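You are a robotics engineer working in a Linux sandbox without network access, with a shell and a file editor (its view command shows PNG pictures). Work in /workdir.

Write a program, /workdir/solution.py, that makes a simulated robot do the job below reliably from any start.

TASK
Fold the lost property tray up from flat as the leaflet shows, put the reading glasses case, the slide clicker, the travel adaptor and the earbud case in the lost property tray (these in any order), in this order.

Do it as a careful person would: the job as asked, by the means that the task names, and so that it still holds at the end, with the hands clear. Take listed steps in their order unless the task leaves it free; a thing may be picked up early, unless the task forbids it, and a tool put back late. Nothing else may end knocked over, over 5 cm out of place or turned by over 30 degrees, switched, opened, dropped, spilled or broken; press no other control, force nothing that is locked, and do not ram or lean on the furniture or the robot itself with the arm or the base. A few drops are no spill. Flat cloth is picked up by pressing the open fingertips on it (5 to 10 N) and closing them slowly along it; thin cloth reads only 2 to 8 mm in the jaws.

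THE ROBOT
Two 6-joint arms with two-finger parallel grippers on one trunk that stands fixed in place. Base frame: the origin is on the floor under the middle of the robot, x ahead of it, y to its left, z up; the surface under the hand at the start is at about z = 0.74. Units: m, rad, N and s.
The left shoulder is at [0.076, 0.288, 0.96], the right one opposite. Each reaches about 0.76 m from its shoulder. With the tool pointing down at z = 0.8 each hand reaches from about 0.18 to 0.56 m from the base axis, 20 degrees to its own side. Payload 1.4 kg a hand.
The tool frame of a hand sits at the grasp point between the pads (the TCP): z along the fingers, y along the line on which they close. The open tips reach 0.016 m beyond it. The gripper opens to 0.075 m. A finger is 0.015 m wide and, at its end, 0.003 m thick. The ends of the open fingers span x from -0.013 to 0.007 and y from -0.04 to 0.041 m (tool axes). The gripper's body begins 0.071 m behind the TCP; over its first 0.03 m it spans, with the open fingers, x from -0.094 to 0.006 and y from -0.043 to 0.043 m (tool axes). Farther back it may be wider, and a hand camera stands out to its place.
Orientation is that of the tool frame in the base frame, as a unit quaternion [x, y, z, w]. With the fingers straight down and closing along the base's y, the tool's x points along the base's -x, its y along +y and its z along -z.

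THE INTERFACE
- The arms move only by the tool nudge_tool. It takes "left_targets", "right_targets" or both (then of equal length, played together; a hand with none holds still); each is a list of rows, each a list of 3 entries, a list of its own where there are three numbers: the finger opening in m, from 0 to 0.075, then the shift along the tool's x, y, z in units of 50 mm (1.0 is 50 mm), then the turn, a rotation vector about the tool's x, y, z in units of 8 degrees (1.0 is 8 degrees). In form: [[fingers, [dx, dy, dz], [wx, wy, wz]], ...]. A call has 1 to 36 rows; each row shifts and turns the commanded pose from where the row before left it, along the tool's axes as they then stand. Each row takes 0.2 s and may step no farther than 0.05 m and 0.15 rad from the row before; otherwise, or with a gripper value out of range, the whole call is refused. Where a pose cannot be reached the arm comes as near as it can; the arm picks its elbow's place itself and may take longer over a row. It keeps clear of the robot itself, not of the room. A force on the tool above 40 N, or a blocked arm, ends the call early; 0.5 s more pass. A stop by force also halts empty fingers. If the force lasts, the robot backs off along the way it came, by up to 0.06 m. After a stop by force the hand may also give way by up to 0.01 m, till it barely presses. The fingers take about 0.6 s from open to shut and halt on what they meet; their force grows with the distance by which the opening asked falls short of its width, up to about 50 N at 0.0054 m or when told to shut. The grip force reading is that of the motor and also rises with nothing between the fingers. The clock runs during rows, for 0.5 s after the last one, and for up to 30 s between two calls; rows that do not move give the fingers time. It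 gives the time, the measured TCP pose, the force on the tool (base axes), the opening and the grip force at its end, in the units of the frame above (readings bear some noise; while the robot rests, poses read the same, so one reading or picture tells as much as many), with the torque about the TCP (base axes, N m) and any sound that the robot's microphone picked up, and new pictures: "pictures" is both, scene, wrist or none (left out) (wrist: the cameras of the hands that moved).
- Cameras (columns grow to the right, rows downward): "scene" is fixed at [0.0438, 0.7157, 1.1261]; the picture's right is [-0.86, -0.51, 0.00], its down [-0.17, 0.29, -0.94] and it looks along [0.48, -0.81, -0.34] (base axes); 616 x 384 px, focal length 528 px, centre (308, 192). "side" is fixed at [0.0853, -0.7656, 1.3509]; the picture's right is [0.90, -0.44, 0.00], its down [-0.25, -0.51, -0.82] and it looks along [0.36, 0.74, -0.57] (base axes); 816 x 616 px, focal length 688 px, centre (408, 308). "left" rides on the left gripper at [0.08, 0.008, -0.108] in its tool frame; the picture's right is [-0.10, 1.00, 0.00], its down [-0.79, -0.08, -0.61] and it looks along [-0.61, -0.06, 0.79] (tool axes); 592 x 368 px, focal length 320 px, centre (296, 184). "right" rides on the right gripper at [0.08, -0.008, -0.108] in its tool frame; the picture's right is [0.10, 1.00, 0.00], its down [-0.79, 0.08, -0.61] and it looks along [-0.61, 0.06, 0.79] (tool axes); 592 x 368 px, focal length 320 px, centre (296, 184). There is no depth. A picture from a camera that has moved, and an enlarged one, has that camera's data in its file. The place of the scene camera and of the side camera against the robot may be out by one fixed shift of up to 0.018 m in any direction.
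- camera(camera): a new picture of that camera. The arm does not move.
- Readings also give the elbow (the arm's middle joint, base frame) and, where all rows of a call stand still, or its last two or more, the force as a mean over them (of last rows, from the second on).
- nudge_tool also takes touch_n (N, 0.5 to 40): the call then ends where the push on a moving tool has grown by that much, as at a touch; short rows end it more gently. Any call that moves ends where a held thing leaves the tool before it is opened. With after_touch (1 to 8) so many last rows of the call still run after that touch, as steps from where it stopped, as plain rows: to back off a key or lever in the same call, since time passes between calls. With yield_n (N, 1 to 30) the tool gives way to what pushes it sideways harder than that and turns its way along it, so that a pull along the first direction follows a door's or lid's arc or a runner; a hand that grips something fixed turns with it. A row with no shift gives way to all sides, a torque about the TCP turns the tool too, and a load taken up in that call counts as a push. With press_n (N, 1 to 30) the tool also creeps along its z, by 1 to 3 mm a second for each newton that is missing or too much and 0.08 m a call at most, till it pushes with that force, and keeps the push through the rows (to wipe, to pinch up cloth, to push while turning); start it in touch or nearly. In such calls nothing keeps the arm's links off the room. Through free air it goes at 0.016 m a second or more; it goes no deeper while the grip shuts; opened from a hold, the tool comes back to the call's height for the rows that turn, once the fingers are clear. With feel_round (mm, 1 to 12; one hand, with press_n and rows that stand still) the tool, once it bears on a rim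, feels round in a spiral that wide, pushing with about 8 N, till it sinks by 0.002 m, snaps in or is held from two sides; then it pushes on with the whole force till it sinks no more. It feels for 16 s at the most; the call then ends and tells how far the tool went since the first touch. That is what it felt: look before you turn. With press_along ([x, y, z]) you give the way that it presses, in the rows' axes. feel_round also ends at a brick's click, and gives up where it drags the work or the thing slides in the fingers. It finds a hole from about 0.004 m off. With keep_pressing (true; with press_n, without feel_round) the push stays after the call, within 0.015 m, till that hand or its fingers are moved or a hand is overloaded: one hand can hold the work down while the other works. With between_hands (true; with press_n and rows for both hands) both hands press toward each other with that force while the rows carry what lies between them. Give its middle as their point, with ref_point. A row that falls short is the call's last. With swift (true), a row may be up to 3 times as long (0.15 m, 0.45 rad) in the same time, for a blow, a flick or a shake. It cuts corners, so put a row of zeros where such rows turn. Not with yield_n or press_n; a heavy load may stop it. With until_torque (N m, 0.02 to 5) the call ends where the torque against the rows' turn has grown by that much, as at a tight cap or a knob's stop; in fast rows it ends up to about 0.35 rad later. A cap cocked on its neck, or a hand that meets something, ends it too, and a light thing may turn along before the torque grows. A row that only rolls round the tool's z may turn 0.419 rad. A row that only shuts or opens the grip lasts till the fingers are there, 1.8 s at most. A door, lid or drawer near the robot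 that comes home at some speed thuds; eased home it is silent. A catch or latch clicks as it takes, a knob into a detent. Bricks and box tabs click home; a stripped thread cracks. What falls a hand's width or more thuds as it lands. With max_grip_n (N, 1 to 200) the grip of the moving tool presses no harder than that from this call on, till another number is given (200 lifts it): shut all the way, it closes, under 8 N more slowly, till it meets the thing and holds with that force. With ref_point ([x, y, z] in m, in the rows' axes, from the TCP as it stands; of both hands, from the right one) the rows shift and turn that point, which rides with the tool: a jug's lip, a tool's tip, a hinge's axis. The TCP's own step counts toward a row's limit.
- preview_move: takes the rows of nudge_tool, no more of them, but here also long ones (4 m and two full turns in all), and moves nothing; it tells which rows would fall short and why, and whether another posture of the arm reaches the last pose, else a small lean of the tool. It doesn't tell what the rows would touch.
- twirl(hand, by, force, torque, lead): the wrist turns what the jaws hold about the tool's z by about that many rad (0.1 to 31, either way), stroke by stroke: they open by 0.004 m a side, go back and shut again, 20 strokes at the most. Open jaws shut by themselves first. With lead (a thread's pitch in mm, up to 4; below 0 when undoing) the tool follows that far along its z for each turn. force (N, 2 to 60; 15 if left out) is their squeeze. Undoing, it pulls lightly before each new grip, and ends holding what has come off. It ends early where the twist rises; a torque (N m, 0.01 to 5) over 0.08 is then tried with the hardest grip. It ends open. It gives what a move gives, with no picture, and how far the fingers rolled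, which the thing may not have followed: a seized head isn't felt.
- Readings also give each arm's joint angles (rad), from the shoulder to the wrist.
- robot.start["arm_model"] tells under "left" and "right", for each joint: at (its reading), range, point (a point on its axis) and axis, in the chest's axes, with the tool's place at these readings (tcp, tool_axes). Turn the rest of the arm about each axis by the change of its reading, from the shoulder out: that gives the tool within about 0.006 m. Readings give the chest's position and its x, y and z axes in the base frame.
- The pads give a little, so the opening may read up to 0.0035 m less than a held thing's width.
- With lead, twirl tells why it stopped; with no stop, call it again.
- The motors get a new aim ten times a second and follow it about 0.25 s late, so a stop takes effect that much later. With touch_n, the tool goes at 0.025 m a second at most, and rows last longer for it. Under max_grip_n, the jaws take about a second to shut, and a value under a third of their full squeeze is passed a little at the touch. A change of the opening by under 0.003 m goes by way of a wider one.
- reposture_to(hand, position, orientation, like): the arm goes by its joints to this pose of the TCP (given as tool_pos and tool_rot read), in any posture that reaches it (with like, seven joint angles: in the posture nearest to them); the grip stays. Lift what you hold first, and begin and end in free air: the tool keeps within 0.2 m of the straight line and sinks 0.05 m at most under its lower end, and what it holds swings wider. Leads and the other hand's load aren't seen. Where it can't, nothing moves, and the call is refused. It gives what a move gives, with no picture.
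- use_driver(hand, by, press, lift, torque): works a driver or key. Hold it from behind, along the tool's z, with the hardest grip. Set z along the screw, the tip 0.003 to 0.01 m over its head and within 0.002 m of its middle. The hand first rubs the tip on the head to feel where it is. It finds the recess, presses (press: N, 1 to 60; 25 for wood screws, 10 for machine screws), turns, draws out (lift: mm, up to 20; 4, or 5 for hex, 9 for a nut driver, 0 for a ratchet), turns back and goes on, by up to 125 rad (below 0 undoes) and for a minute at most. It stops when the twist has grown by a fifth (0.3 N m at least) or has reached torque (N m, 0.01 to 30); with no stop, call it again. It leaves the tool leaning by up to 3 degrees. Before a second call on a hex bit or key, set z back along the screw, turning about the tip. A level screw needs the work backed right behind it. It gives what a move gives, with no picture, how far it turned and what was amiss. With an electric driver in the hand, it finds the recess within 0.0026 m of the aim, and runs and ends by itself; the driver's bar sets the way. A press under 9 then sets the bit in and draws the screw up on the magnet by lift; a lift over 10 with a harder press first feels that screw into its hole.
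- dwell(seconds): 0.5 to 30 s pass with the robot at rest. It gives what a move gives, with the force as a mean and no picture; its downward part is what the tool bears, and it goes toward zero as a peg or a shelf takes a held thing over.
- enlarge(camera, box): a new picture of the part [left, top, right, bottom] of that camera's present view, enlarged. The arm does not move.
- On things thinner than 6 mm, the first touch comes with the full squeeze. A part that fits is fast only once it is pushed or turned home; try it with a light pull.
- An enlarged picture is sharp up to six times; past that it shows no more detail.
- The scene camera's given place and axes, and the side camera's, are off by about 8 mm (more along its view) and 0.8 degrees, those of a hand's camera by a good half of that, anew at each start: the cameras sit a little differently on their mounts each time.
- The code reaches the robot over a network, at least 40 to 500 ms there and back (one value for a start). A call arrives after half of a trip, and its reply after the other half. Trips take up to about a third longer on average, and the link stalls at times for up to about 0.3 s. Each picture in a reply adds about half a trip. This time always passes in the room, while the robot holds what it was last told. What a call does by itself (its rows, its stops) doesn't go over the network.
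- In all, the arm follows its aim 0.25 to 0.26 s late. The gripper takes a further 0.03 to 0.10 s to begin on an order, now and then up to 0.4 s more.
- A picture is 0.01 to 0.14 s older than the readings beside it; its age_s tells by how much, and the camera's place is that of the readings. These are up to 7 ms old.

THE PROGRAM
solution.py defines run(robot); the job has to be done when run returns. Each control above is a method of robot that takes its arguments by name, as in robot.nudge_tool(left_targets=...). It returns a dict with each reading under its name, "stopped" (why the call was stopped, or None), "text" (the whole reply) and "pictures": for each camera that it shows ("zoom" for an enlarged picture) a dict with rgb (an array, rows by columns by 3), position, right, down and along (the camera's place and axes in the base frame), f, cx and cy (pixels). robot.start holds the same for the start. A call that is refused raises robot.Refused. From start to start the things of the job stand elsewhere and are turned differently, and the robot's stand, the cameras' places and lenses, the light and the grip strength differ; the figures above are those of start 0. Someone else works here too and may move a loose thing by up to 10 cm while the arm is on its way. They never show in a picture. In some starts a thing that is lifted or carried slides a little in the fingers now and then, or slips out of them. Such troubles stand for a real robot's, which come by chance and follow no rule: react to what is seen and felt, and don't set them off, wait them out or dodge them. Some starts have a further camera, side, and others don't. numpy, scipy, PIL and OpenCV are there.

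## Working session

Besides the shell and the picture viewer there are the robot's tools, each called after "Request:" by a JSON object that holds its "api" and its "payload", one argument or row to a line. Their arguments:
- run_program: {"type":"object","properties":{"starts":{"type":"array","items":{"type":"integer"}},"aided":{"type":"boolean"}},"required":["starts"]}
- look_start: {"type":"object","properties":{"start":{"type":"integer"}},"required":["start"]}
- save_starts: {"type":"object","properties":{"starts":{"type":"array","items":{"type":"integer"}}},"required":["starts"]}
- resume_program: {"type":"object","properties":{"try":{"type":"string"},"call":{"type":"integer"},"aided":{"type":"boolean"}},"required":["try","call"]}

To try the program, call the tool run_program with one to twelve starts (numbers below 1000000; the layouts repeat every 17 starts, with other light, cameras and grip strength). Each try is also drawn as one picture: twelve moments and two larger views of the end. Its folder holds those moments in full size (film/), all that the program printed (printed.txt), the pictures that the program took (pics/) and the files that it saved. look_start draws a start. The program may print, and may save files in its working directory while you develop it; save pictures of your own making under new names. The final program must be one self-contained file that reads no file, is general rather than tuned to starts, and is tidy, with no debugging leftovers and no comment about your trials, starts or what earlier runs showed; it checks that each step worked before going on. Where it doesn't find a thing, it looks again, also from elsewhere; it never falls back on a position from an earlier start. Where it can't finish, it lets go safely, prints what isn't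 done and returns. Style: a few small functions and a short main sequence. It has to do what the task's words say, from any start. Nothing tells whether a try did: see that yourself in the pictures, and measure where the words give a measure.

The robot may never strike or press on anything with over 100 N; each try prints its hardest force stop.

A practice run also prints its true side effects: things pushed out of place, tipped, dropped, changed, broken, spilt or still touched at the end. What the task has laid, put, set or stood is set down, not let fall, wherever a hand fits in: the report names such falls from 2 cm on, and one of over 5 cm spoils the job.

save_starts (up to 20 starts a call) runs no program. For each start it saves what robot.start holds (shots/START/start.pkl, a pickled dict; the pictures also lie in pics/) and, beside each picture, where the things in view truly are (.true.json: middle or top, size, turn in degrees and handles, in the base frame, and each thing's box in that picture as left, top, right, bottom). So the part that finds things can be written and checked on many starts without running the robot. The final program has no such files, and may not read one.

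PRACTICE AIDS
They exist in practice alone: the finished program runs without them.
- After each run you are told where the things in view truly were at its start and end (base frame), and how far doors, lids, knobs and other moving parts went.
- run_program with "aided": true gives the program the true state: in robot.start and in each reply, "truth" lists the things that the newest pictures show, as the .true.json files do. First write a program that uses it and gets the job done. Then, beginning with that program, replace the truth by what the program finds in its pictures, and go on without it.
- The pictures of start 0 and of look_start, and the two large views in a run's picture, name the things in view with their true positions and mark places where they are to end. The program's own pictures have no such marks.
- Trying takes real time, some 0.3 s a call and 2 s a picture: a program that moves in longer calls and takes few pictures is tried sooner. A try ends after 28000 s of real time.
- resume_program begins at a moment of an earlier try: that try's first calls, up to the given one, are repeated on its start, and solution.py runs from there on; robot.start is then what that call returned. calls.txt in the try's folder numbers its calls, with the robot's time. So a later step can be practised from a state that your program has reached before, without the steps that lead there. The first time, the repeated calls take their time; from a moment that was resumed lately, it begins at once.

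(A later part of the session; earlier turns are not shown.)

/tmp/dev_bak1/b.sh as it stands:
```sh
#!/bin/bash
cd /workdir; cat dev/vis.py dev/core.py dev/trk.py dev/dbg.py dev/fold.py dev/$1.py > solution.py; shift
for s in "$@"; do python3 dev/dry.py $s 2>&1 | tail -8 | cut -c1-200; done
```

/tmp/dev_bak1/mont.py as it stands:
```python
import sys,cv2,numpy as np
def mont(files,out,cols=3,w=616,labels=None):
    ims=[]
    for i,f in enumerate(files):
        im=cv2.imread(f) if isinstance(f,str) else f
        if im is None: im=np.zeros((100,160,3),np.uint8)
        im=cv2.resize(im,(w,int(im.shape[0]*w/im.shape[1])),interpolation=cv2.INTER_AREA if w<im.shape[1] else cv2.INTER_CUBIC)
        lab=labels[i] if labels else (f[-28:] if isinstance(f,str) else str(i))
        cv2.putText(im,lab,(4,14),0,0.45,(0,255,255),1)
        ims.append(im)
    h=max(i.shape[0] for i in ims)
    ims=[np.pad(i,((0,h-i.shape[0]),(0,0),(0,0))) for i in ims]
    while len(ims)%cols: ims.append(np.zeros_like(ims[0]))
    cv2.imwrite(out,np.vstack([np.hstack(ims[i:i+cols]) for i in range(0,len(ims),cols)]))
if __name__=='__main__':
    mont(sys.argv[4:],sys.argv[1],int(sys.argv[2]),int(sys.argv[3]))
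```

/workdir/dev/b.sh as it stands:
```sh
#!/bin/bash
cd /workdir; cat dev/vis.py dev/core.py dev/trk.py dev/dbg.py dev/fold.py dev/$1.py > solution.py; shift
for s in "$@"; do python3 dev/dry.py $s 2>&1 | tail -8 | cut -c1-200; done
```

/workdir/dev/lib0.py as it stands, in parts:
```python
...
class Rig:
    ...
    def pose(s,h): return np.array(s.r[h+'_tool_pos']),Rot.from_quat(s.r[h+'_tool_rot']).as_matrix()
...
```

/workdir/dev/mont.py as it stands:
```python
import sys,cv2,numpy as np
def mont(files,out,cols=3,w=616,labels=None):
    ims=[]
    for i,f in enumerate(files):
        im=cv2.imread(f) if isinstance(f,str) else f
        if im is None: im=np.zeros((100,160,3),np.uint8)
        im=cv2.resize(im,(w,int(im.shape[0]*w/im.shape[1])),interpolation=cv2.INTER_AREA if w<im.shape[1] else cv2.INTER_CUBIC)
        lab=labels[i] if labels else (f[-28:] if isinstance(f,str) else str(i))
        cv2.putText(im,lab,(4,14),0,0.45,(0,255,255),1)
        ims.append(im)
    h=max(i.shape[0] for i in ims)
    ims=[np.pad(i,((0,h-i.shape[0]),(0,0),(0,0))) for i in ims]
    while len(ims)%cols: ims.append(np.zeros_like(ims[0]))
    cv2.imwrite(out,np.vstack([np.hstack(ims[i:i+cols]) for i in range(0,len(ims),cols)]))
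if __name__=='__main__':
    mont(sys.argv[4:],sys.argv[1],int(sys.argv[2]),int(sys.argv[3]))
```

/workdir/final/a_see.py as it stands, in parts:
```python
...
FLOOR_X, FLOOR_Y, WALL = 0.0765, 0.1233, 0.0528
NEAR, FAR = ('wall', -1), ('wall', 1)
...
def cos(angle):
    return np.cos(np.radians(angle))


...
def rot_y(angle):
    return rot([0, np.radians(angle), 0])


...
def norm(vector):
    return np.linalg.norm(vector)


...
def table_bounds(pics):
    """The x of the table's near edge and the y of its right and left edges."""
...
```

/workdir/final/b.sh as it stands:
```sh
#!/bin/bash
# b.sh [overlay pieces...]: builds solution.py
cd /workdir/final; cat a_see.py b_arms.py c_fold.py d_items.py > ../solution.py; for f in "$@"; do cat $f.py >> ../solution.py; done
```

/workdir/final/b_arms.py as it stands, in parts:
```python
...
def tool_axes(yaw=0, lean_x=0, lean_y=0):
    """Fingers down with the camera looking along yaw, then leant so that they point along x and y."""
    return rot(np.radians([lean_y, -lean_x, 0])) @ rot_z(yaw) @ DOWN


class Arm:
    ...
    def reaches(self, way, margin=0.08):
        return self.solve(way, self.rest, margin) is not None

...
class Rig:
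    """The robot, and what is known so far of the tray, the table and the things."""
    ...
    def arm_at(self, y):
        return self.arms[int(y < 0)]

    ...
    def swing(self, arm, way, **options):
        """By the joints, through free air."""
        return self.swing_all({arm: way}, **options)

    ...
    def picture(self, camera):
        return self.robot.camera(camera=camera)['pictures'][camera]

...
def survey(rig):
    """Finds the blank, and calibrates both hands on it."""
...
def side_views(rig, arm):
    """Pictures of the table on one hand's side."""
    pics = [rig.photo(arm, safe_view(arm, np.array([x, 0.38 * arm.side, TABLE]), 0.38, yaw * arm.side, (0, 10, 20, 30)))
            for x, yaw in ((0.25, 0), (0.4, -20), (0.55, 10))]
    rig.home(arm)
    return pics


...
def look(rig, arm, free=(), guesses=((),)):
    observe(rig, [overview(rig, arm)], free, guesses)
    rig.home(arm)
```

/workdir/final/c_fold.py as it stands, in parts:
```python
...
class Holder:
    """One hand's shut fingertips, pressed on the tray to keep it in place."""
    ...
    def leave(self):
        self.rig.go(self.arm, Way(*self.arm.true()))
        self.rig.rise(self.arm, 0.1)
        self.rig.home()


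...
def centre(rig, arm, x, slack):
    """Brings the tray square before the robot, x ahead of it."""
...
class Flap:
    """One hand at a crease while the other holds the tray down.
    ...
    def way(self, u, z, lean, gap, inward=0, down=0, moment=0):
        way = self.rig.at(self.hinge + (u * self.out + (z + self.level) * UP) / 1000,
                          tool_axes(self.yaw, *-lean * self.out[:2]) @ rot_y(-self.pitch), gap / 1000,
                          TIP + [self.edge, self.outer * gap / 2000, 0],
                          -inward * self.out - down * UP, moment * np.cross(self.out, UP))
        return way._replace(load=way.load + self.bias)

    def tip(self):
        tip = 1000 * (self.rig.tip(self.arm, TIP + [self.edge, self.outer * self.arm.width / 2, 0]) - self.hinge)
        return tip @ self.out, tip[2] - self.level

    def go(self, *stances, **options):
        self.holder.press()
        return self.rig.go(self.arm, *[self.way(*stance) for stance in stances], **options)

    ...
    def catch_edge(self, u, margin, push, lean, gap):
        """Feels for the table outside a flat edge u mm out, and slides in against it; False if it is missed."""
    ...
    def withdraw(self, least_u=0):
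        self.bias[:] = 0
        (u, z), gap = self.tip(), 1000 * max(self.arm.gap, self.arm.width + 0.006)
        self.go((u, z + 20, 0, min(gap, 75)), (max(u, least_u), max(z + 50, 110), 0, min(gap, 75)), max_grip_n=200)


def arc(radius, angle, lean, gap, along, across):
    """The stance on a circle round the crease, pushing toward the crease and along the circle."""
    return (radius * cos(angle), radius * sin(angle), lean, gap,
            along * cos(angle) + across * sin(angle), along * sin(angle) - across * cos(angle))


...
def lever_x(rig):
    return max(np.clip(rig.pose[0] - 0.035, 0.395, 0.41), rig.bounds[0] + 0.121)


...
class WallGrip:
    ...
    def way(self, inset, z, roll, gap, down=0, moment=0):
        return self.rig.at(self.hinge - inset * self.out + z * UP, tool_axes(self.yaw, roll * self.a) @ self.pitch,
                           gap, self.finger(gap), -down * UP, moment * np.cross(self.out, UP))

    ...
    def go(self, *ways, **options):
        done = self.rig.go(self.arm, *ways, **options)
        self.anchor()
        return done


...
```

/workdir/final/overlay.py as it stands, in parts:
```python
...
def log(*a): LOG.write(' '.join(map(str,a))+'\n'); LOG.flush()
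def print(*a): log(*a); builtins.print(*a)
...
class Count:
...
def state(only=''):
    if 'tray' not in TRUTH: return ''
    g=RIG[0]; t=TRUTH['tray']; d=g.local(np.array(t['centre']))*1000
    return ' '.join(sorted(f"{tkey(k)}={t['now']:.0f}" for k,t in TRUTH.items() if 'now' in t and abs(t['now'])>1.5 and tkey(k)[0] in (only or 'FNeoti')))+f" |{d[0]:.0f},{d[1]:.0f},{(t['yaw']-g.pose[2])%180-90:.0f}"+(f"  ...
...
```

```bash
cd /workdir/runs; for s in 34 35 42 46 49 40; do echo "== $s"; grep -E "^lever|look N|STOP|drag|table|CKPT|wall " 103_start$s/log.txt | cut -c1-130 | head -32; done
```

```text
== 34
CKPT survey 13 t=31 real=28
table [ 0.258 -0.66   0.556]
CKPT clear_way 64 t=137 real=145
drag [ 0.406 -0.04   0.   ]
lever 1 x=0.413
 look N,F [6, -1] N=7 |-3,5,1
lever -1 x=0.413
 look N,F [9, 13] F=17 N=11 |-3,4,0
lever 1 x=0.414
 look N,F [5, 19] F=22 N=7 |-3,4,0
lever 1 x=0.414
 look N,F [6, 19] F=22 N=7 |-2,5,0
lever 1 x=0.413
 look N,F [6, 19] F=22 N=8 |-3,4,0
lever 1 x=0.414
 look N,F [7, 18] F=22 N=8 |-3,4,1
lever 1 x=0.413
 look N,F [7, 19] F=22 N=8 |-3,4,1
lever 1 x=0.413
 look N,F [7, 19] F=22 N=8 |-3,5,1
lever 1 x=0.412
 look N,F [6, 18] F=22 N=8 |-3,4,1
lever 1 x=0.412
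 look N,F [6, 19] F=22 N=8 |-4,5,1
== 35
CKPT survey 13 t=29 real=30
table [ 0.21  -0.712  0.512]
CKPT clear_way 64 t=128 real=133
drag [ 0.395 -0.04   0.   ]
lever 1 x=0.389
 look N,F [6, -1] N=7 |-4,0,1
lever -1 x=0.390
 look N,F [10, 14] F=16 N=12 |-4,2,0
lever 1 x=0.392
 look N,F [6, 19] F=22 N=7 |-3,2,1
lever 1 x=0.391
 look N,F [7, 20] F=22 N=8 |-4,1,0
lever 1 x=0.393
 look N,F [6, 20] F=22 N=8 |-3,1,0
lever 1 x=0.393
 look N,F [7, 20] F=22 N=8 |-3,1,0
lever 1 x=0.393
 look N,F [7, 20] F=22 N=8 |-3,2,0
lever 1 x=0.393
 look N,F [7, 20] F=22 N=8 |-4,2,0
lever 1 x=0.393
 look N,F [7, 19] F=22 N=8 |-3,1,1
lever 1 x=0.393
 look N,F [6, 19] F=22 N=8 |-3,2,0
== 42
CKPT survey 13 t=31 real=31
table [ 0.202 -0.552  0.668]
CKPT clear_way 65 t=139 real=142
drag [ 0.395 -0.037  0.   ]
lever 1 x=0.398
 look N,F [6, -1] N=7 |4,2,-1
lever -1 x=0.398
 look N,F [9, 15] F=17 N=11 |3,2,-1
lever 1 x=0.402
 look N,F [5, 20] F=22 N=7 |4,1,-1
lever 1 x=0.402
 look N,F [6, 21] F=22 N=8 |3,2,-0
lever 1 x=0.403
 look N,F [6, 21] F=22 N=8 |4,2,-0
lever 1 x=0.402
 look N,F [6, 20] F=22 N=8 |5,2,-1
lever 1 x=0.402
 look N,F [6, 20] F=22 N=8 |4,1,-1
lever 1 x=0.403
 look N,F [6, 20] F=22 N=8 |4,1,-0
lever 1 x=0.403
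 look N,F [6, 21] F=22 N=8 |3,2,-0
lever 1 x=0.402
 look N,F [6, 21] F=22 N=8 |3,1,-0
== 46
CKPT survey 13 t=31 real=26
table [ 0.302 -0.652  0.564]
CKPT clear_way 50 t=109 real=105
drag [ 0.423 -0.04   0.   ]
lever 1 x=0.427
 look N,F [6, 0] N=7 |4,0,-0
lever -1 x=0.427
 look N,F [9, 15] F=16 N=11 |5,0,-1
lever 1 x=0.429
 look N,F [9, 20] F=21 N=10 |5,0,-0
lever 1 x=0.429
 look N,F [7, 20] F=22 N=9 |4,-0,-0
lever 1 x=0.429
 look N,F [7, 19] F=22 N=8 |5,0,-0
lever 1 x=0.428
 look N,F [6, 19] F=22 N=8 |5,-1,-0
lever 1 x=0.428
 look N,F [6, 20] F=22 N=8 |4,0,-0
lever 1 x=0.429
 look N,F [6, 21] F=22 N=8 |5,0,-0
lever 1 x=0.428
 look N,F [6, 20] F=22 N=8 |4,0,-1
lever 1 x=0.428
 look N,F [6, 20] F=22 N=8 |4,-0,-1
== 49
CKPT survey 13 t=35 real=32
table [ 0.294 -0.652  0.56 ]
CKPT clear_way 32 t=90 real=86
drag [ 0.415 -0.04   0.   ]
lever 1 x=0.419
 look N,F [7, 0] N=8 |11,1,-1
  STOP 79  ['row 6 (row 6: the arm would meet the other arm;  lever:1030<start_walls:1048<raise_long_walls:1180
  STOP 80  ['row 1 (row 1: the arm would meet the other arm;  press:881<withdraw:996<lever:1031<start_walls:1048<raise_lon
lever -1 x=0.419
 look N,F [10, 15] F=17 N=12 |12,-1,-0
  STOP 89 the force on the tool passed its limit at 40   drag:912<centre:936<start_walls:1046<raise_long_walls:1180
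drag [ 0.415 -0.04   0.   ]
drag [ 0.415 -0.04   0.   ]
lever 1 x=0.408
 look N,F [6, 20] F=22 N=7 |12,1,-0
lever 1 x=0.408
 look N,F [7, 20] F=22 N=7 |12,0,-0
lever 1 x=0.408
 look N,F [7, 20] F=22 N=8 |12,0,-0
lever 1 x=0.408
 look N,F [6, 22] F=22 N=7 |11,-0,0
lever 1 x=0.409
 look N,F [6, 22] F=22 N=7 |11,1,0
lever 1 x=0.409
 look N,F [6, 22] F=22 N=7 |11,0,0
lever 1 x=0.410
 look N,F [6, 21] F=22 N=7 |11,1,0
lever 1 x=0.410
 look N,F [6, 21] F=22 N=7 |11,1,0
== 40
CKPT survey 13 t=28 real=28
table [ 0.25  -0.508  0.72 ]
CKPT clear_way 32 t=75 real=77
drag [0.395 0.04  0.   ]
lever 1 x=0.393
 look N,F [7, -1] N=7 |8,1,-0
lever -1 x=0.392
 look N,F [10, 14] F=15 N=11 |7,1,-0
lever 1 x=0.396
 look N,F [8, 18] F=20 N=7 |7,0,-1
lever 1 x=0.396
 look N,F [7, 19] F=20 N=8 |7,1,-0
lever 1 x=0.396
 look N,F [7, 19] F=20 N=8 |7,0,-1
lever 1 x=0.396
 look N,F [8, 18] F=20 N=8 |7,1,-1
lever 1 x=0.395
 look N,F [8, 18] F=20 N=8 |8,0,-1
lever 1 x=0.395
 look N,F [8, 18] F=20 N=8 |8,1,0
lever 1 x=0.395
 look N,F [8, 19] F=20 N=8 |6,0,0
wall 1 23 x=0.394 F=20 N=8 |8,4,0
wall 1 45 x=0.391 F=43 N=8 |9,5,-0
wall 1 82 x=0.389 F=81 N=8 |6,1,-0
drag [0.41 0.04 0.  ]
wall -1 9 x=0.404 F=81 N=8 |10,4,-1
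wall -1 27 x=0.403 F=81 N=25 |10,3,-1
wall -1 83 x=0.405 F=81 N=82 |9,-0,-1
CKPT raise_long_walls 299 t=590 real=636
CKPT fold_ears 346 t=687 real=781
  STOP 389 the held thing left the tool; the commanded p  squeeze_end:1297<lock_end:1336<fold_end:1355<fold_ends:1365
```

```bash
cd /workdir; sed -n '912p;1024p;1030p' solution.py; cd runs/103_start49; ls; sed -n '76,92p' calls.txt | cut -c1-260; cd ../103_start44; python3 /workdir/dev/mont.py /tmp/m.png 3 592 $(ls pics/*_left.png | sed -n '7,9p')  pics/000_scene.png; cd ../103_start39; ls pics | sed -n '38,60p' | tr '\n' ' '
```

```text
    rig.go_all({arm: [dragging(rig, arm, (*spot, 0.012)), dragging(rig, arm, (*spot, 0.003), 9)]
        flap.go((radius + 14, 8, 4, 65), (radius + 12, 2, 4, 65, 0, 3), step=0.015)
        flap.go(*[lifted(k, 2, 0) for k in (44, 34, 26) if k < stages[-1][-1]], arc(radius + 22, 20, 4, 65, 0, 0))
calls.txt
clear_way.pkl
film
film.png
log.txt
pics
printed.txt
solution.py
survey.pkl
76 180.6 s nudge_tool
77 182.2 s nudge_tool
78 183.9 s nudge_tool
79 186.0 s nudge_tool
80 187.2 s nudge_tool
81 188.8 s nudge_tool
82 189.9 s nudge_tool
83 191.7 s nudge_tool
84 195.3 s nudge_tool
85 199.3 s nudge_tool
86 203.2 s nudge_tool
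87 204.3 s nudge_tool
88 206.5 s nudge_tool
89 208.7 s nudge_tool
90 210.3 s nudge_tool
91 211.8 s nudge_tool
92 213.2 s nudge_tool
025_right.png 026_right.json 026_right.png 030_left.json 030_left.png 033_right.json 033_right.png 036_left.json 036_left.png 039_right.json 039_right.png 042_right.json 042_right.png 060_right.json 060_right.png 063_left.json 063_left.png 070_left.json 070_left.png 073_left.json 073_left.png 091_left.json 091_left.png 
```

View /tmp/m.png

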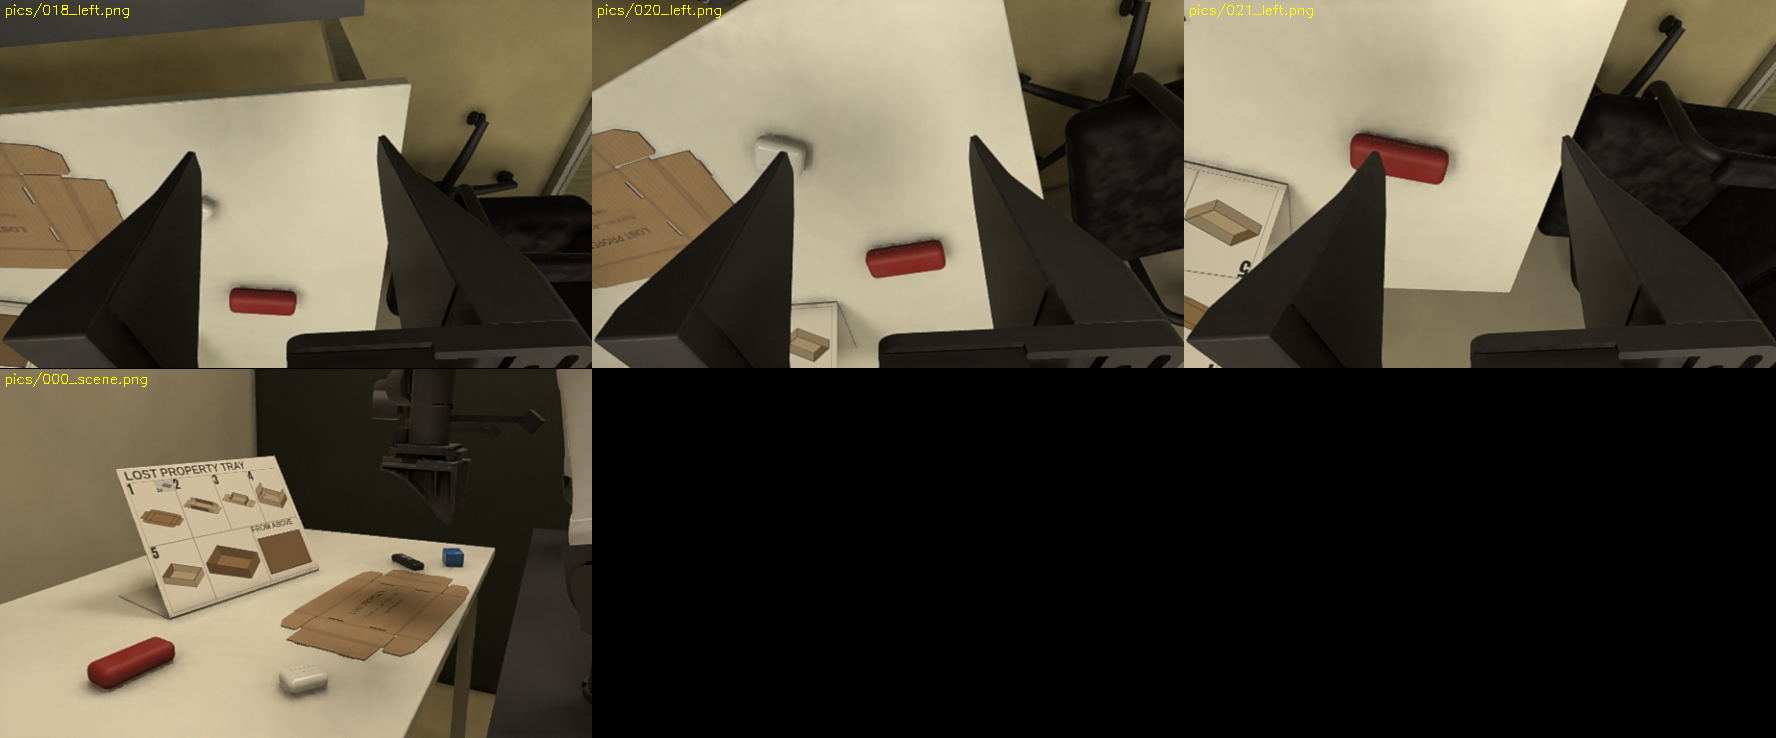

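```bash
cd /workdir/final; cat > x_lever.py <<'EOF'

VARS=[dict(al=6.5,sh=6,hold=8,top=(47,54),al1=5.5),dict(al=7.5,sh=8,hold=8,top=(47,54),al1=7.5),dict(al=8.5,sh=10,hold=8,top=(47,54),al1=5.5),
      dict(al=7.5,sh=10,hold=8,top=(46,),al1=6.5),dict(al=9.5,sh=10,hold=2,top=(47,),al1=9),dict(al=8,sh=14,hold=8,top=(47,52),al1=7.5)]
LAY=[(.389,-.071),(.38,-.021),(.401,0),(.43,.115),(.48,-.045),(.449,-.062)]
def lever(rig, a):
    arm, rest = rig.arm_at(a * rig.pose[1]), rig.folds.get(('wall', a), 0)
    other, radius = rig.other(arm), 1000 * (2 * FLOOR_X + WALL * cos(rest))
    holder = Holder(rig, other, (-0.094 * a, 0.02 * other.side), 17,
                    tool_axes(-90 * other.side, 3 * a) @ rot_y(-22 if a > 0 else -32))
    flap = Flap(holder, arm, (-FLOOR_X * a, 0.03 * arm.side), (a, 0), 28 if a > 0 else 20)

    def lifted(angle, along, across, sh=0):
        stances = [arc(radius - 1 - angle / 20 - sh, angle, lean, 65, along, across)
                   for lean in np.linspace(4 + angle ** 2 / 220 * (1 if a > 0 else 0.3), 4, 5)]
        return next((stance for stance in stances if arm.reaches(flap.way(*stance), 0.04)), stances[-1])

    if rest < 5:
        held, stages = flap.catch_edge(radius, 10, 5.5, 4, 65), ((5, 10, 16), (24, 31), (37,))
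    else:
        rig.swing(arm, flap.way(radius + 14, 60, 4, 65))
        flap.go((radius + 14, 8, 4, 65), (radius + 12, 2, 4, 65, 0, 3), step=0.015)
        held, stages = flap.go((radius, 2, 4, 65, 4.5, 3), hold=2), ((5, 10, 16), (24, 32), (40,), P['top'])
    for angles in stages:
        al = P['al1'] if a > 0 else P['al']
        held = (held and flap.go(*[lifted(k, np.interp(k,[10,24],[5.5,al]) - k / 100, 0.5 + 0.03 * k, np.interp(k,[16,40],[0,P['sh']*(a<0)])) for k in angles], step=0.014, hold=P['hold']*(angles is stages[-1]))
                and np.hypot(*flap.tip()) > radius - 32)
        rig.picture('scene'); u,z=flap.tip(); log(f'   {angles[-1]} r{np.hypot(u,z)-radius:.0f} th{np.degrees(np.arctan2(z,u)):.0f} {state("FN")}')
    if held:
        flap.go(*[lifted(k, 2, 0) for k in (44, 34, 26) if k < stages[-1][-1]], arc(radius + 22, 20, 4, 65, 0, 0))
    flap.withdraw(170)
    holder.leave()

def run(robot):
    global P
    rig=Rig(Count(robot)); RIG[0]=rig; survey(rig)
    P=VARS[int(np.argmin([norm(rig.pose[:2]-l) for l in LAY]))]; print(P)
    rig.bounds=table_bounds(side_views(rig,rig.arms[0])+side_views(rig,rig.arms[1]))
    arm, x = rig.arm_at(rig.pose[1]), lever_x(rig)
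    for a in (1,-1,-1):
        near, far = rig.folds.get(NEAR, 0), rig.folds.get(FAR, 0)
        centre(rig, arm, x, 0.009); lever(rig,a); log('lever',a,rig.pose)
        look(rig, arm, (NEAR, FAR), [(near, far), (18, far) if a > 0 else (near, 18)])
EOF
./b.sh overlay x_lever; cd ..; python3 -c "import solution"; rm -f log.txt
```

```text
(no output)
```

Request:
{"api": "run_program", "payload": {
  "starts": [1,3,4,6,12,15],
  "aided": true
}}

```text
start 1: the program ran to its end; ended at 197 s after 104 calls; force stops 0; side effects: none; picture: runs/104_start1/film.png
truly, at the start (base frame, m): lost property tray middle [0.389, -0.071, 0.741], turned -71.0 degrees; reading glasses case middle [0.348, 0.264, 0.756], turned 164.0 degrees; lost property tray inside top [0.393, -0.07, 0.743], turned -71.0 degrees; slide clicker middle [0.453, -0.344, 0.75], turned 89.0 degrees; travel adaptor middle [0.39, -0.456, 0.759], turned 119.0 degrees; earbud case middle [0.562, 0.303, 0.752], turned 137.0 degrees; lost property tray left front ear middle [0.243, 0.042, 0.741], turned to 0.0 degrees (shut 90.0, open 0.0); lost property tray left outer wall middle [0.341, 0.071, 0.741], turned to 0.0 degrees (shut 90.0, open 0.0); lost property tray left wall top middle [0.331, 0.099, 0.741], turned to 0.0 degrees (shut 90.0, open 0.0); lost property tray left inner wall middle [0.322, 0.127, 0.741], turned to 0.0 degrees (shut 90.0, open 0.0); lost property tray front wall middle [0.292, -0.105, 0.741], turned to 0.0 degrees (shut 90.0, open 0.0); lost property tray left back ear middle [0.436, 0.108, 0.741], turned to 0.0 degrees (shut 90.0, open 0.0); lost property tray right front ear middle [0.343, -0.25, 0.741], turned to 0.0 degrees (shut 90.0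, open 0.0); lost property tray right outer wall middle [0.438, -0.213, 0.741], turned to 0.0 degrees (shut 90.0, open 0.0); lost property tray right wall top middle [0.448, -0.241, 0.741], turned to 0.0 degrees (shut 90.0, open 0.0); lost property tray back wall middle [0.487, -0.038, 0.741], turned to 0.0 degrees (shut 90.0, open 0.0)
truly, at the end (base frame, m): lost property tray middle [0.395, -0.048, 0.741], turned -87.0 degrees; reading glasses case middle [0.348, 0.264, 0.756], turned 164.0 degrees; lost property tray inside top [0.399, -0.048, 0.743], turned -87.0 degrees; slide clicker middle [0.453, -0.344, 0.75], turned 89.0 degrees; travel adaptor middle [0.39, -0.456, 0.759], turned 119.0 degrees; earbud case middle [0.562, 0.303, 0.752], turned 137.0 degrees; lost property tray right front ear middle [0.302, -0.208, 0.746], turned to -0.2 degrees (shut 90.0, open 0.0); lost property tray right inner wall middle [0.407, -0.257, 0.742], turned to 0.2 degrees (shut 90.0, open 0.0); lost property tray right wall top middle [0.405, -0.227, 0.742], turned to -0.2 degrees (shut 90.0, open 0.0); lost property tray right outer wall middle [0.403, -0.198, 0.742], turned to 0.4 degrees (shut 90.0, open 0.0); lost property tray left inner wall middle [0.382, 0.161, 0.742], turned to 0.1 degrees (shut 90.0, open 0.0); lost property tray left front ear middle [0.284, 0.1, 0.746], turned to -0.1 degrees (shut 90.0, open 0.0); lost property tray left wall top middle [0.384, 0.132, 0.742], turned to -0.1 degrees (shut 90.0, open 0.0); lost property tray left outer wall middle [0.386, 0.102, 0.742], turned to 0.4 degrees (shut 90.0, open 0.0); lost property tray front wall middle [0.292, -0.054, 0.747], turned to 10.9 degrees (shut 90.0, open 0.0); lost property tray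 right back ear middle [0.503, -0.196, 0.751], turned to 0.2 degrees (shut 90.0, open 0.0)
truly, parts that move: lost property tray left front ear turns from 90 (shut) to 0 (open) degrees: 0 at the start, -0.1 to 0.4 on the way, -0.1 at the end; lost property tray left outer wall turns from 90 (shut) to 0 (open) degrees: 0 at the start, 0 to 1.7 on the way, 0.4 at the end; lost property tray left wall top turns from 90 (shut) to 0 (open) degrees: 0 at the start, -0.2 to 0 on the way, -0.1 at the end; lost property tray left inner wall turns from 90 (shut) to 0 (open) degrees: 0 at the start, 0 to 0.1 on the way, 0.1 at the end; lost property tray front wall turns from 90 (shut) to 0 (open) degrees: 0 at the start, 0 to 27.2 on the way, 10.9 at the end; lost property tray left back ear turns from 90 (shut) to 0 (open) degrees: 0 at the start, 0 to 0.4 on the way, 0.4 at the end; lost property tray right front ear turns from 90 (shut) to 0 (open) degrees: 0 at the start, -0.2 to 0.1 on the way, -0.2 at the end; lost property tray right outer wall turns from 90 (shut) to 0 (open) degrees: 0 at the start, 0 to 2.1 on the way, 0.4 at the end
{'al': 6.5, 'sh': 6, 'hold': 8, 'top': (47, 54), 'al1': 5.5}

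start 3: the program ran to its end; ended at 219 s after 104 calls; force stops 0; side effects: none; picture: runs/104_start3/film.png
truly, at the start (base frame, m): lost property tray middle [0.38, -0.021, 0.741], turned -73.0 degrees; reading glasses case middle [0.569, 0.292, 0.756], turned -27.0 degrees; lost property tray inside top [0.384, -0.02, 0.743], turned -73.0 degrees; slide clicker middle [0.444, -0.309, 0.75], turned -66.0 degrees; travel adaptor middle [0.335, -0.363, 0.759], turned -133.0 degrees; earbud case middle [0.286, 0.28, 0.752], turned -68.0 degrees; lost property tray left outer wall middle [0.336, 0.122, 0.741], turned to 0.0 degrees (shut 90.0, open 0.0); lost property tray left wall top middle [0.327, 0.15, 0.741], turned to 0.0 degrees (shut 90.0, open 0.0); lost property tray left inner wall middle [0.318, 0.178, 0.741], turned to 0.0 degrees (shut 90.0, open 0.0); lost property tray left front ear middle [0.237, 0.096, 0.741], turned to 0.0 degrees (shut 90.0, open 0.0); lost property tray left back ear middle [0.432, 0.156, 0.741], turned to 0.0 degrees (shut 90.0, open 0.0); lost property tray front wall middle [0.282, -0.052, 0.741], turned to 0.0 degrees (shut 90.0, open 0.0); lost property tray back wall middle [0.479, 0.009, 0.741], turned to 0.0 degrees (shut 90.0, open 0.0); lost property tray right front ear middle [0.329, -0.199, 0.741], turned to 0.0 degrees (shut 90.0, open 0.0); lost property tray right outer wall middle [0.425, -0.165, 0.741], turned to 0.0 degrees (shut 90.0, open 0.0); lost property tray right wall top middle [0.434, -0.193, 0.741], turned to 0.0 degrees (shut 90.0, open 0.0)
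truly, at the end (base frame, m): lost property tray middle [0.396, -0.02, 0.741], turned -87.0 degrees; reading glasses case middle [0.569, 0.292, 0.756], turned -27.0 degrees; lost property tray inside top [0.4, -0.02, 0.743], turned -87.0 degrees; slide clicker middle [0.444, -0.309, 0.75], turned -66.0 degrees; travel adaptor middle [0.335, -0.363, 0.759], turned -133.0 degrees; earbud case middle [0.286, 0.28, 0.752], turned -68.0 degrees; lost property tray right front ear middle [0.304, -0.18, 0.746], turned to -0.2 degrees (shut 90.0, open 0.0); lost property tray right inner wall middle [0.408, -0.229, 0.742], turned to 0.2 degrees (shut 90.0, open 0.0); lost property tray left inner wall middle [0.385, 0.189, 0.742], turned to 0.1 degrees (shut 90.0, open 0.0); lost property tray right wall top middle [0.406, -0.2, 0.742], turned to -0.2 degrees (shut 90.0, open 0.0); lost property tray left front ear middle [0.287, 0.129, 0.746], turned to -0.1 degrees (shut 90.0, open 0.0); lost property tray left wall top middle [0.386, 0.16, 0.742], turned to -0.1 degrees (shut 90.0, open 0.0); lost property tray right outer wall middle [0.405, -0.17, 0.742], turned to 0.3 degrees (shut 90.0, open 0.0); lost property tray left outer wall middle [0.388, 0.13, 0.742], turned to 0.3 degrees (shut 90.0, open 0.0); lost property tray right back ear middle [0.505, -0.169, 0.751], turned to 0.1 degrees (shut 90.0, open 0.0); lost property tray left back ear middle [0.488, 0.14, 0.751], turned to 0.1 degrees (shut 90.0, open 0.0)
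truly, parts that move: lost property tray left outer wall turns from 90 (shut) to 0 (open) degrees: 0 at the start, 0 to 1.7 on the way, 0.3 at the end; lost property tray left wall top turns from 90 (shut) to 0 (open) degrees: 0 at the start, -0.2 to 0 on the way, -0.1 at the end; lost property tray left inner wall turns from 90 (shut) to 0 (open) degrees: 0 at the start, 0 to 0.2 on the way, 0.1 at the end; lost property tray left front ear turns from 90 (shut) to 0 (open) degrees: 0 at the start, -0.1 to 0.2 on the way, -0.1 at the end; lost property tray left back ear turns from 90 (shut) to 0 (open) degrees: 0 at the start, 0 to 0.1 on the way, 0.1 at the end; lost property tray front wall turns from 90 (shut) to 0 (open) degrees: 0 at the start, 0 to 27.4 on the way, 11 at the end; lost property tray back wall turns from 90 (shut) to 0 (open) degrees: 0 at the start, 0 to 55.3 on the way, 22.3 at the end; lost property tray right front ear turns from 90 (shut) to 0 (open) degrees: 0 at the start, -0.2 to 0.1 on the way, -0.2 at the end
{'al': 7.5, 'sh': 8, 'hold': 8, 'top': (47, 54), 'al1': 7.5}

start 4: the program ran to its end; ended at 171 s after 96 calls; force stops 1, the hardest at 40 N; side effects: none; picture: runs/104_start4/film.png
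truly, at the start (base frame, m): lost property tray middle [0.401, -0.001, 0.741], turned 97.0 degrees; reading glasses case middle [0.439, 0.33, 0.756], turned -54.0 degrees; lost property tray inside top [0.397, -0.002, 0.743], turned 97.0 degrees; slide clicker middle [0.426, -0.485, 0.75], turned 120.0 degrees; travel adaptor middle [0.309, -0.352, 0.759], turned -102.0 degrees; earbud case middle [0.292, 0.314, 0.752], turned 23.0 degrees; lost property tray right back ear middle [0.282, 0.14, 0.741], turned to 0.0 degrees (shut 90.0, open 0.0); lost property tray right outer wall middle [0.384, 0.148, 0.741], turned to 0.0 degrees (shut 90.0, open 0.0); lost property tray right wall top middle [0.38, 0.177, 0.741], turned to 0.0 degrees (shut 90.0, open 0.0); lost property tray right inner wall middle [0.377, 0.207, 0.741], turned to 0.0 degrees (shut 90.0, open 0.0); lost property tray back wall middle [0.299, -0.013, 0.741], turned to 0.0 degrees (shut 90.0, open 0.0); lost property tray right front ear middle [0.485, 0.164, 0.741], turned to 0.0 degrees (shut 90.0, open 0.0); lost property tray left back ear middle [0.318, -0.166, 0.741], turned to 0.0 degrees (shut 90.0, open 0.0); lost property tray front wall middle [0.504, 0.011, 0.741], turned to 0.0 degrees (shut 90.0, open 0.0); lost property tray left wall top middle [0.422, -0.18, 0.741], turned to 0.0 degrees (shut 90.0, open 0.0); lost property tray left outer wall middle [0.419, -0.15, 0.741], turned to 0.0 degrees (shut 90.0, open 0.0)
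truly, at the end (base frame, m): lost property tray middle [0.41, 0.001, 0.741], turned 88.0 degrees; reading glasses case middle [0.439, 0.33, 0.756], turned -54.0 degrees; lost property tray inside top [0.406, 0.001, 0.743], turned 88.0 degrees; slide clicker middle [0.426, -0.485, 0.75], turned 120.0 degrees; travel adaptor middle [0.309, -0.352, 0.759], turned -102.0 degrees; earbud case middle [0.292, 0.314, 0.752], turned 23.0 degrees; lost property tray right back ear middle [0.314, 0.159, 0.746], turned to -0.2 degrees (shut 90.0, open 0.0); lost property tray left back ear middle [0.303, -0.149, 0.746], turned to -0.3 degrees (shut 90.0, open 0.0); lost property tray left inner wall middle [0.403, -0.208, 0.742], turned to 0.0 degrees (shut 90.0, open 0.0); lost property tray right inner wall middle [0.418, 0.21, 0.742], turned to 0.1 degrees (shut 90.0, open 0.0); lost property tray right wall top middle [0.417, 0.181, 0.742], turned to -0.1 degrees (shut 90.0, open 0.0); lost property tray left wall top middle [0.404, -0.178, 0.742], turned to -0.1 degrees (shut 90.0, open 0.0); lost property tray right outer wall middle [0.416, 0.151, 0.742], turned to 0.6 degrees (shut 90.0, open 0.0); lost property tray left outer wall middle [0.405, -0.149, 0.742], turned to 0.6 degrees (shut 90.0, open 0.0); lost property tray left front ear middle [0.505, -0.157, 0.751], turned to 0.1 degrees (shut 90.0, open 0.0); lost property tray right front ear middle [0.516, 0.152, 0.751], turned to 0.1 degrees (shut 90.0, open 0.0)
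truly, parts that move: lost property tray right back ear turns from 90 (shut) to 0 (open) degrees: 0 at the start, -0.2 to 0.2 on the way, -0.2 at the end; lost property tray right outer wall turns from 90 (shut) to 0 (open) degrees: 0 at the start, 0 to 1.8 on the way, 0.6 at the end; lost property tray right wall top turns from 90 (shut) to 0 (open) degrees: 0 at the start, -0.1 to 0 on the way, -0.1 at the end; lost property tray right inner wall turns from 90 (shut) to 0 (open) degrees: 0 at the start, 0 to 0.2 on the way, 0.1 at the end; lost property tray back wall turns from 90 (shut) to 0 (open) degrees: 0 at the start, 0 to 26.7 on the way, 11.3 at the end; lost property tray right front ear turns from 90 (shut) to 0 (open) degrees: 0 at the start, 0 to 0.1 on the way, 0.1 at the end; lost property tray left back ear turns from 90 (shut) to 0 (open) degrees: 0 at the start, -0.3 to 0.1 on the way, -0.3 at the end; lost property tray front wall turns from 90 (shut) to 0 (open) degrees: 0 at the start, 0 to 56.7 on the way, 21.7 at the end
{'al': 8.5, 'sh': 10, 'hold': 8, 'top': (47, 54), 'al1': 5.5}

start 6: the program ran to its end; ended at 207 s after 105 calls; force stops 0; side effects: none; picture: runs/104_start6/film.png
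truly, at the start (base frame, m): lost property tray middle [0.43, 0.115, 0.741], turned -110.0 degrees; reading glasses case middle [0.57, 0.425, 0.756], turned -70.0 degrees; lost property tray inside top [0.434, 0.113, 0.743], turned -110.0 degrees; slide clicker middle [0.6, -0.181, 0.75], turned -5.0 degrees; travel adaptor middle [0.464, -0.306, 0.759], turned -87.0 degrees; earbud case middle [0.327, 0.382, 0.752], turned 48.0 degrees; lost property tray left front ear middle [0.387, 0.295, 0.741], turned to 0.0 degrees (shut 90.0, open 0.0); lost property tray front wall middle [0.333, 0.15, 0.741], turned to 0.0 degrees (shut 90.0, open 0.0); lost property tray left outer wall middle [0.482, 0.256, 0.741], turned to 0.0 degrees (shut 90.0, open 0.0); lost property tray left wall top middle [0.492, 0.284, 0.741], turned to 0.0 degrees (shut 90.0, open 0.0); lost property tray left inner wall middle [0.502, 0.311, 0.741], turned to 0.0 degrees (shut 90.0, open 0.0); lost property tray left back ear middle [0.579, 0.225, 0.741], turned to 0.0 degrees (shut 90.0, open 0.0); lost property tray back wall middle [0.527, 0.08, 0.741], turned to 0.0 degrees (shut 90.0, open 0.0); lost property tray right front ear middle [0.282, 0.005, 0.741], turned to 0.0 degrees (shut 90.0, open 0.0); lost property tray right outer wall middle [0.379, -0.026, 0.741], turned to 0.0 degrees (shut 90.0, open 0.0); lost property tray right wall top middle [0.369, -0.054, 0.741], turned to 0.0 degrees (shut 90.0, open 0.0)
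truly, at the end (base frame, m): lost property tray middle [0.404, 0.056, 0.741], turned -92.0 degrees; reading glasses case middle [0.57, 0.425, 0.756], turned -70.0 degrees; lost property tray inside top [0.408, 0.056, 0.743], turned -92.0 degrees; slide clicker middle [0.6, -0.181, 0.75], turned -5.0 degrees; travel adaptor middle [0.464, -0.306, 0.759], turned -87.0 degrees; earbud case middle [0.327, 0.382, 0.752], turned 48.0 degrees; lost property tray left front ear middle [0.31, 0.214, 0.748], turned to -0.3 degrees (shut 90.0, open 0.0); lost property tray left inner wall middle [0.413, 0.265, 0.742], turned to 0.1 degrees (shut 90.0, open 0.0); lost property tray left wall top middle [0.412, 0.235, 0.742], turned to -0.1 degrees (shut 90.0, open 0.0); lost property tray left outer wall middle [0.41, 0.206, 0.742], turned to 0.4 degrees (shut 90.0, open 0.0); lost property tray right inner wall middle [0.396, -0.153, 0.742], turned to 0.0 degrees (shut 90.0, open 0.0); lost property tray right front ear middle [0.297, -0.094, 0.748], turned to -0.2 degrees (shut 90.0, open 0.0); lost property tray right wall top middle [0.397, -0.124, 0.742], turned to -0.1 degrees (shut 90.0, open 0.0); lost property tray right outer wall middle [0.399, -0.094, 0.742], turned to 0.5 degrees (shut 90.0, open 0.0); lost property tray front wall middle [0.302, 0.06, 0.748], turned to 14.3 degrees (shut 90.0, open 0.0); lost property tray left back ear middle [0.511, 0.206, 0.749], turned to 0.2 degrees (shut 90.0, open 0.0)
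truly, parts that move: lost property tray left front ear turns from 90 (shut) to 0 (open) degrees: 0 at the start, -0.3 to 0.1 on the way, -0.3 at the end; lost property tray front wall turns from 90 (shut) to 0 (open) degrees: 0 at the start, 0 to 32.4 on the way, 14.3 at the end; lost property tray left outer wall turns from 90 (shut) to 0 (open) degrees: 0 at the start, -0.1 to 1.9 on the way, 0.4 at the end; lost property tray left wall top turns from 90 (shut) to 0 (open) degrees: 0 at the start, -0.2 to 0 on the way, -0.1 at the end; lost property tray left inner wall turns from 90 (shut) to 0 (open) degrees: 0 at the start, 0 to 0.2 on the way, 0.1 at the end; lost property tray left back ear turns from 90 (shut) to 0 (open) degrees: 0 at the start, 0 to 0.2 on the way, 0.2 at the end; lost property tray back wall turns from 90 (shut) to 0 (open) degrees: 0 at the start, 0 to 44.6 on the way, 16.8 at the end; lost property tray right front ear turns from 90 (shut) to 0 (open) degrees: 0 at the start, -0.2 to 0.2 on the way, -0.2 at the end
{'al': 7.5, 'sh': 10, 'hold': 8, 'top': (46,), 'al1': 6.5}

start 12: the program ran to its end; ended at 191 s after 112 calls; force stops 0; side effects: none; picture: runs/104_start12/film.png
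truly, at the start (base frame, m): lost property tray middle [0.48, -0.045, 0.741], turned 91.0 degrees; reading glasses case middle [0.537, 0.362, 0.756], turned 128.0 degrees; lost property tray inside top [0.476, -0.045, 0.743], turned 91.0 degrees; slide clicker middle [0.391, -0.47, 0.75], turned -13.0 degrees; travel adaptor middle [0.436, -0.352, 0.759], turned 31.0 degrees; earbud case middle [0.404, 0.291, 0.752], turned 146.0 degrees; lost property tray right back ear middle [0.374, 0.107, 0.741], turned to 0.0 degrees (shut 90.0, open 0.0); lost property tray right wall top middle [0.475, 0.135, 0.741], turned to 0.0 degrees (shut 90.0, open 0.0); lost property tray right outer wall middle [0.476, 0.105, 0.741], turned to 0.0 degrees (shut 90.0, open 0.0); lost property tray right inner wall middle [0.474, 0.164, 0.741], turned to 0.0 degrees (shut 90.0, open 0.0); lost property tray back wall middle [0.376, -0.048, 0.741], turned to 0.0 degrees (shut 90.0, open 0.0); lost property tray right front ear middle [0.577, 0.112, 0.741], turned to 0.0 degrees (shut 90.0, open 0.0); lost property tray left back ear middle [0.382, -0.202, 0.741], turned to 0.0 degrees (shut 90.0, open 0.0); lost property tray front wall middle [0.583, -0.042, 0.741], turned to 0.0 degrees (shut 90.0, open 0.0); lost property tray left inner wall middle [0.485, -0.254, 0.741], turned to 0.0 degrees (shut 90.0, open 0.0); lost property tray left wall top middle [0.484, -0.225, 0.741], turned to 0.0 degrees (shut 90.0, open 0.0)
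truly, at the end (base frame, m): lost property tray middle [0.43, -0.036, 0.741], turned 87.0 degrees; reading glasses case middle [0.537, 0.362, 0.756], turned 128.0 degrees; lost property tray inside top [0.426, -0.036, 0.743], turned 87.0 degrees; slide clicker middle [0.391, -0.47, 0.75], turned -13.0 degrees; travel adaptor middle [0.436, -0.352, 0.759], turned 31.0 degrees; earbud case middle [0.404, 0.291, 0.752], turned 146.0 degrees; lost property tray left back ear middle [0.322, -0.185, 0.747], turned to -0.0 degrees (shut 90.0, open 0.0); lost property tray left inner wall middle [0.42, -0.245, 0.743], turned to 0.1 degrees (shut 90.0, open 0.0); lost property tray left wall top middle [0.421, -0.215, 0.742], turned to -0.1 degrees (shut 90.0, open 0.0); lost property tray right back ear middle [0.336, 0.123, 0.748], turned to 0.1 degrees (shut 90.0, open 0.0); lost property tray left outer wall middle [0.423, -0.186, 0.742], turned to 0.8 degrees (shut 90.0, open 0.0); lost property tray right inner wall middle [0.439, 0.173, 0.743], turned to 0.1 degrees (shut 90.0, open 0.0); lost property tray right wall top middle [0.438, 0.144, 0.742], turned to -0.1 degrees (shut 90.0, open 0.0); lost property tray right outer wall middle [0.436, 0.114, 0.742], turned to 0.8 degrees (shut 90.0, open 0.0); lost property tray left front ear middle [0.523, -0.195, 0.749], turned to 0.1 degrees (shut 90.0, open 0.0); lost property tray back wall middle [0.327, -0.031, 0.748], turned to 13.6 degrees (shut 90.0, open 0.0)
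truly, parts that move: lost property tray right back ear turns from 90 (shut) to 0 (open) degrees: 0 at the start, 0 to 0.2 on the way, 0.1 at the end; lost property tray right wall top turns from 90 (shut) to 0 (open) degrees: 0 at the start, -0.1 to 0 on the way, -0.1 at the end; lost property tray right outer wall turns from 90 (shut) to 0 (open) degrees: 0 at the start, 0 to 1.7 on the way, 0.8 at the end; lost property tray right inner wall turns from 90 (shut) to 0 (open) degrees: 0 at the start, 0 to 0.2 on the way, 0.1 at the end; lost property tray back wall turns from 90 (shut) to 0 (open) degrees: 0 at the start, 0 to 32.9 on the way, 13.6 at the end; lost property tray right front ear turns from 90 (shut) to 0 (open) degrees: 0 at the start, 0 to 0.1 on the way, 0.1 at the end; lost property tray left back ear turns from 90 (shut) to 0 (open) degrees: 0 at the start, 0 to 0.1 on the way, -0 at the end; lost property tray front wall turns from 90 (shut) to 0 (open) degrees: 0 at the start, 0 to 50.1 on the way, 17.4 at the end
{'al': 9.5, 'sh': 10, 'hold': 2, 'top': (47,), 'al1': 9}

start 15: the program ran to its end; ended at 210 s after 125 calls; force stops 1, the hardest at 40 N; side effects: none; picture: runs/104_start15/film.png
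truly, at the start (base frame, m): lost property tray middle [0.449, -0.062, 0.741], turned 113.0 degrees; reading glasses case middle [0.62, 0.308, 0.756], turned 116.0 degrees; lost property tray inside top [0.446, -0.063, 0.743], turned 113.0 degrees; slide clicker middle [0.517, -0.468, 0.75], turned 116.0 degrees; travel adaptor middle [0.438, -0.363, 0.759], turned -74.0 degrees; earbud case middle [0.473, 0.302, 0.752], turned 50.0 degrees; lost property tray back wall middle [0.355, -0.103, 0.741], turned to 0.0 degrees (shut 90.0, open 0.0); lost property tray left back ear middle [0.417, -0.244, 0.741], turned to 0.0 degrees (shut 90.0, open 0.0); lost property tray left outer wall middle [0.509, -0.199, 0.741], turned to 0.0 degrees (shut 90.0, open 0.0); lost property tray left wall top middle [0.521, -0.227, 0.741], turned to 0.0 degrees (shut 90.0, open 0.0); lost property tray left inner wall middle [0.532, -0.254, 0.741], turned to 0.0 degrees (shut 90.0, open 0.0); lost property tray right back ear middle [0.295, 0.04, 0.741], turned to 0.0 degrees (shut 90.0, open 0.0); lost property tray front wall middle [0.544, -0.021, 0.741], turned to 0.0 degrees (shut 90.0, open 0.0); lost property tray left front ear middle [0.604, -0.163, 0.741], turned to 0.0 degrees (shut 90.0, open 0.0); lost property tray right outer wall middle [0.39, 0.076, 0.741], turned to 0.0 degrees (shut 90.0, open 0.0); lost property tray right wall top middle [0.378, 0.104, 0.741], turned to 0.0 degrees (shut 90.0, open 0.0)
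truly, at the end (base frame, m): lost property tray middle [0.42, -0.038, 0.741], turned 91.0 degrees; reading glasses case middle [0.62, 0.308, 0.756], turned 116.0 degrees; lost property tray inside top [0.416, -0.039, 0.743], turned 91.0 degrees; slide clicker middle [0.517, -0.468, 0.75], turned 116.0 degrees; travel adaptor middle [0.438, -0.363, 0.759], turned -74.0 degrees; earbud case middle [0.473, 0.302, 0.752], turned 50.0 degrees; lost property tray left back ear middle [0.321, -0.194, 0.748], turned to 0.1 degrees (shut 90.0, open 0.0); lost property tray left inner wall middle [0.422, -0.248, 0.742], turned to 0.1 degrees (shut 90.0, open 0.0); lost property tray left wall top middle [0.422, -0.218, 0.742], turned to -0.1 degrees (shut 90.0, open 0.0); lost property tray left outer wall middle [0.422, -0.188, 0.742], turned to 0.6 degrees (shut 90.0, open 0.0); lost property tray right back ear middle [0.316, 0.114, 0.747], turned to -0.3 degrees (shut 90.0, open 0.0); lost property tray right inner wall middle [0.417, 0.171, 0.742], turned to 0.1 degrees (shut 90.0, open 0.0); lost property tray right wall top middle [0.417, 0.141, 0.742], turned to -0.1 degrees (shut 90.0, open 0.0); lost property tray right outer wall middle [0.417, 0.111, 0.742], turned to 0.6 degrees (shut 90.0, open 0.0); lost property tray left front ear middle [0.523, -0.191, 0.748], turned to 0.2 degrees (shut 90.0, open 0.0); lost property tray back wall middle [0.317, -0.04, 0.748], turned to 14.1 degrees (shut 90.0, open 0.0)
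truly, parts that move: lost property tray back wall turns from 90 (shut) to 0 (open) degrees: 0 at the start, 0 to 32.9 on the way, 14.1 at the end; lost property tray left back ear turns from 90 (shut) to 0 (open) degrees: 0 at the start, 0 to 0.7 on the way, 0.1 at the end; lost property tray left outer wall turns from 90 (shut) to 0 (open) degrees: 0 at the start, -0.2 to 2.1 on the way, 0.6 at the end; lost property tray left wall top turns from 90 (shut) to 0 (open) degrees: 0 at the start, -0.2 to 0 on the way, -0.1 at the end; lost property tray left inner wall turns from 90 (shut) to 0 (open) degrees: 0 at the start, 0 to 0.2 on the way, 0.1 at the end; lost property tray right back ear turns from 90 (shut) to 0 (open) degrees: 0 at the start, -0.3 to 0.1 on the way, -0.3 at the end; lost property tray front wall turns from 90 (shut) to 0 (open) degrees: 0 at the start, 0 to 49.5 on the way, 15.6 at the end; lost property tray left front ear turns from 90 (shut) to 0 (open) degrees: 0 at the start, 0 to 0.2 on the way, 0.2 at the end
{'al': 8, 'sh': 14, 'hold': 8, 'top': (47, 52), 'al1': 7.5}
```

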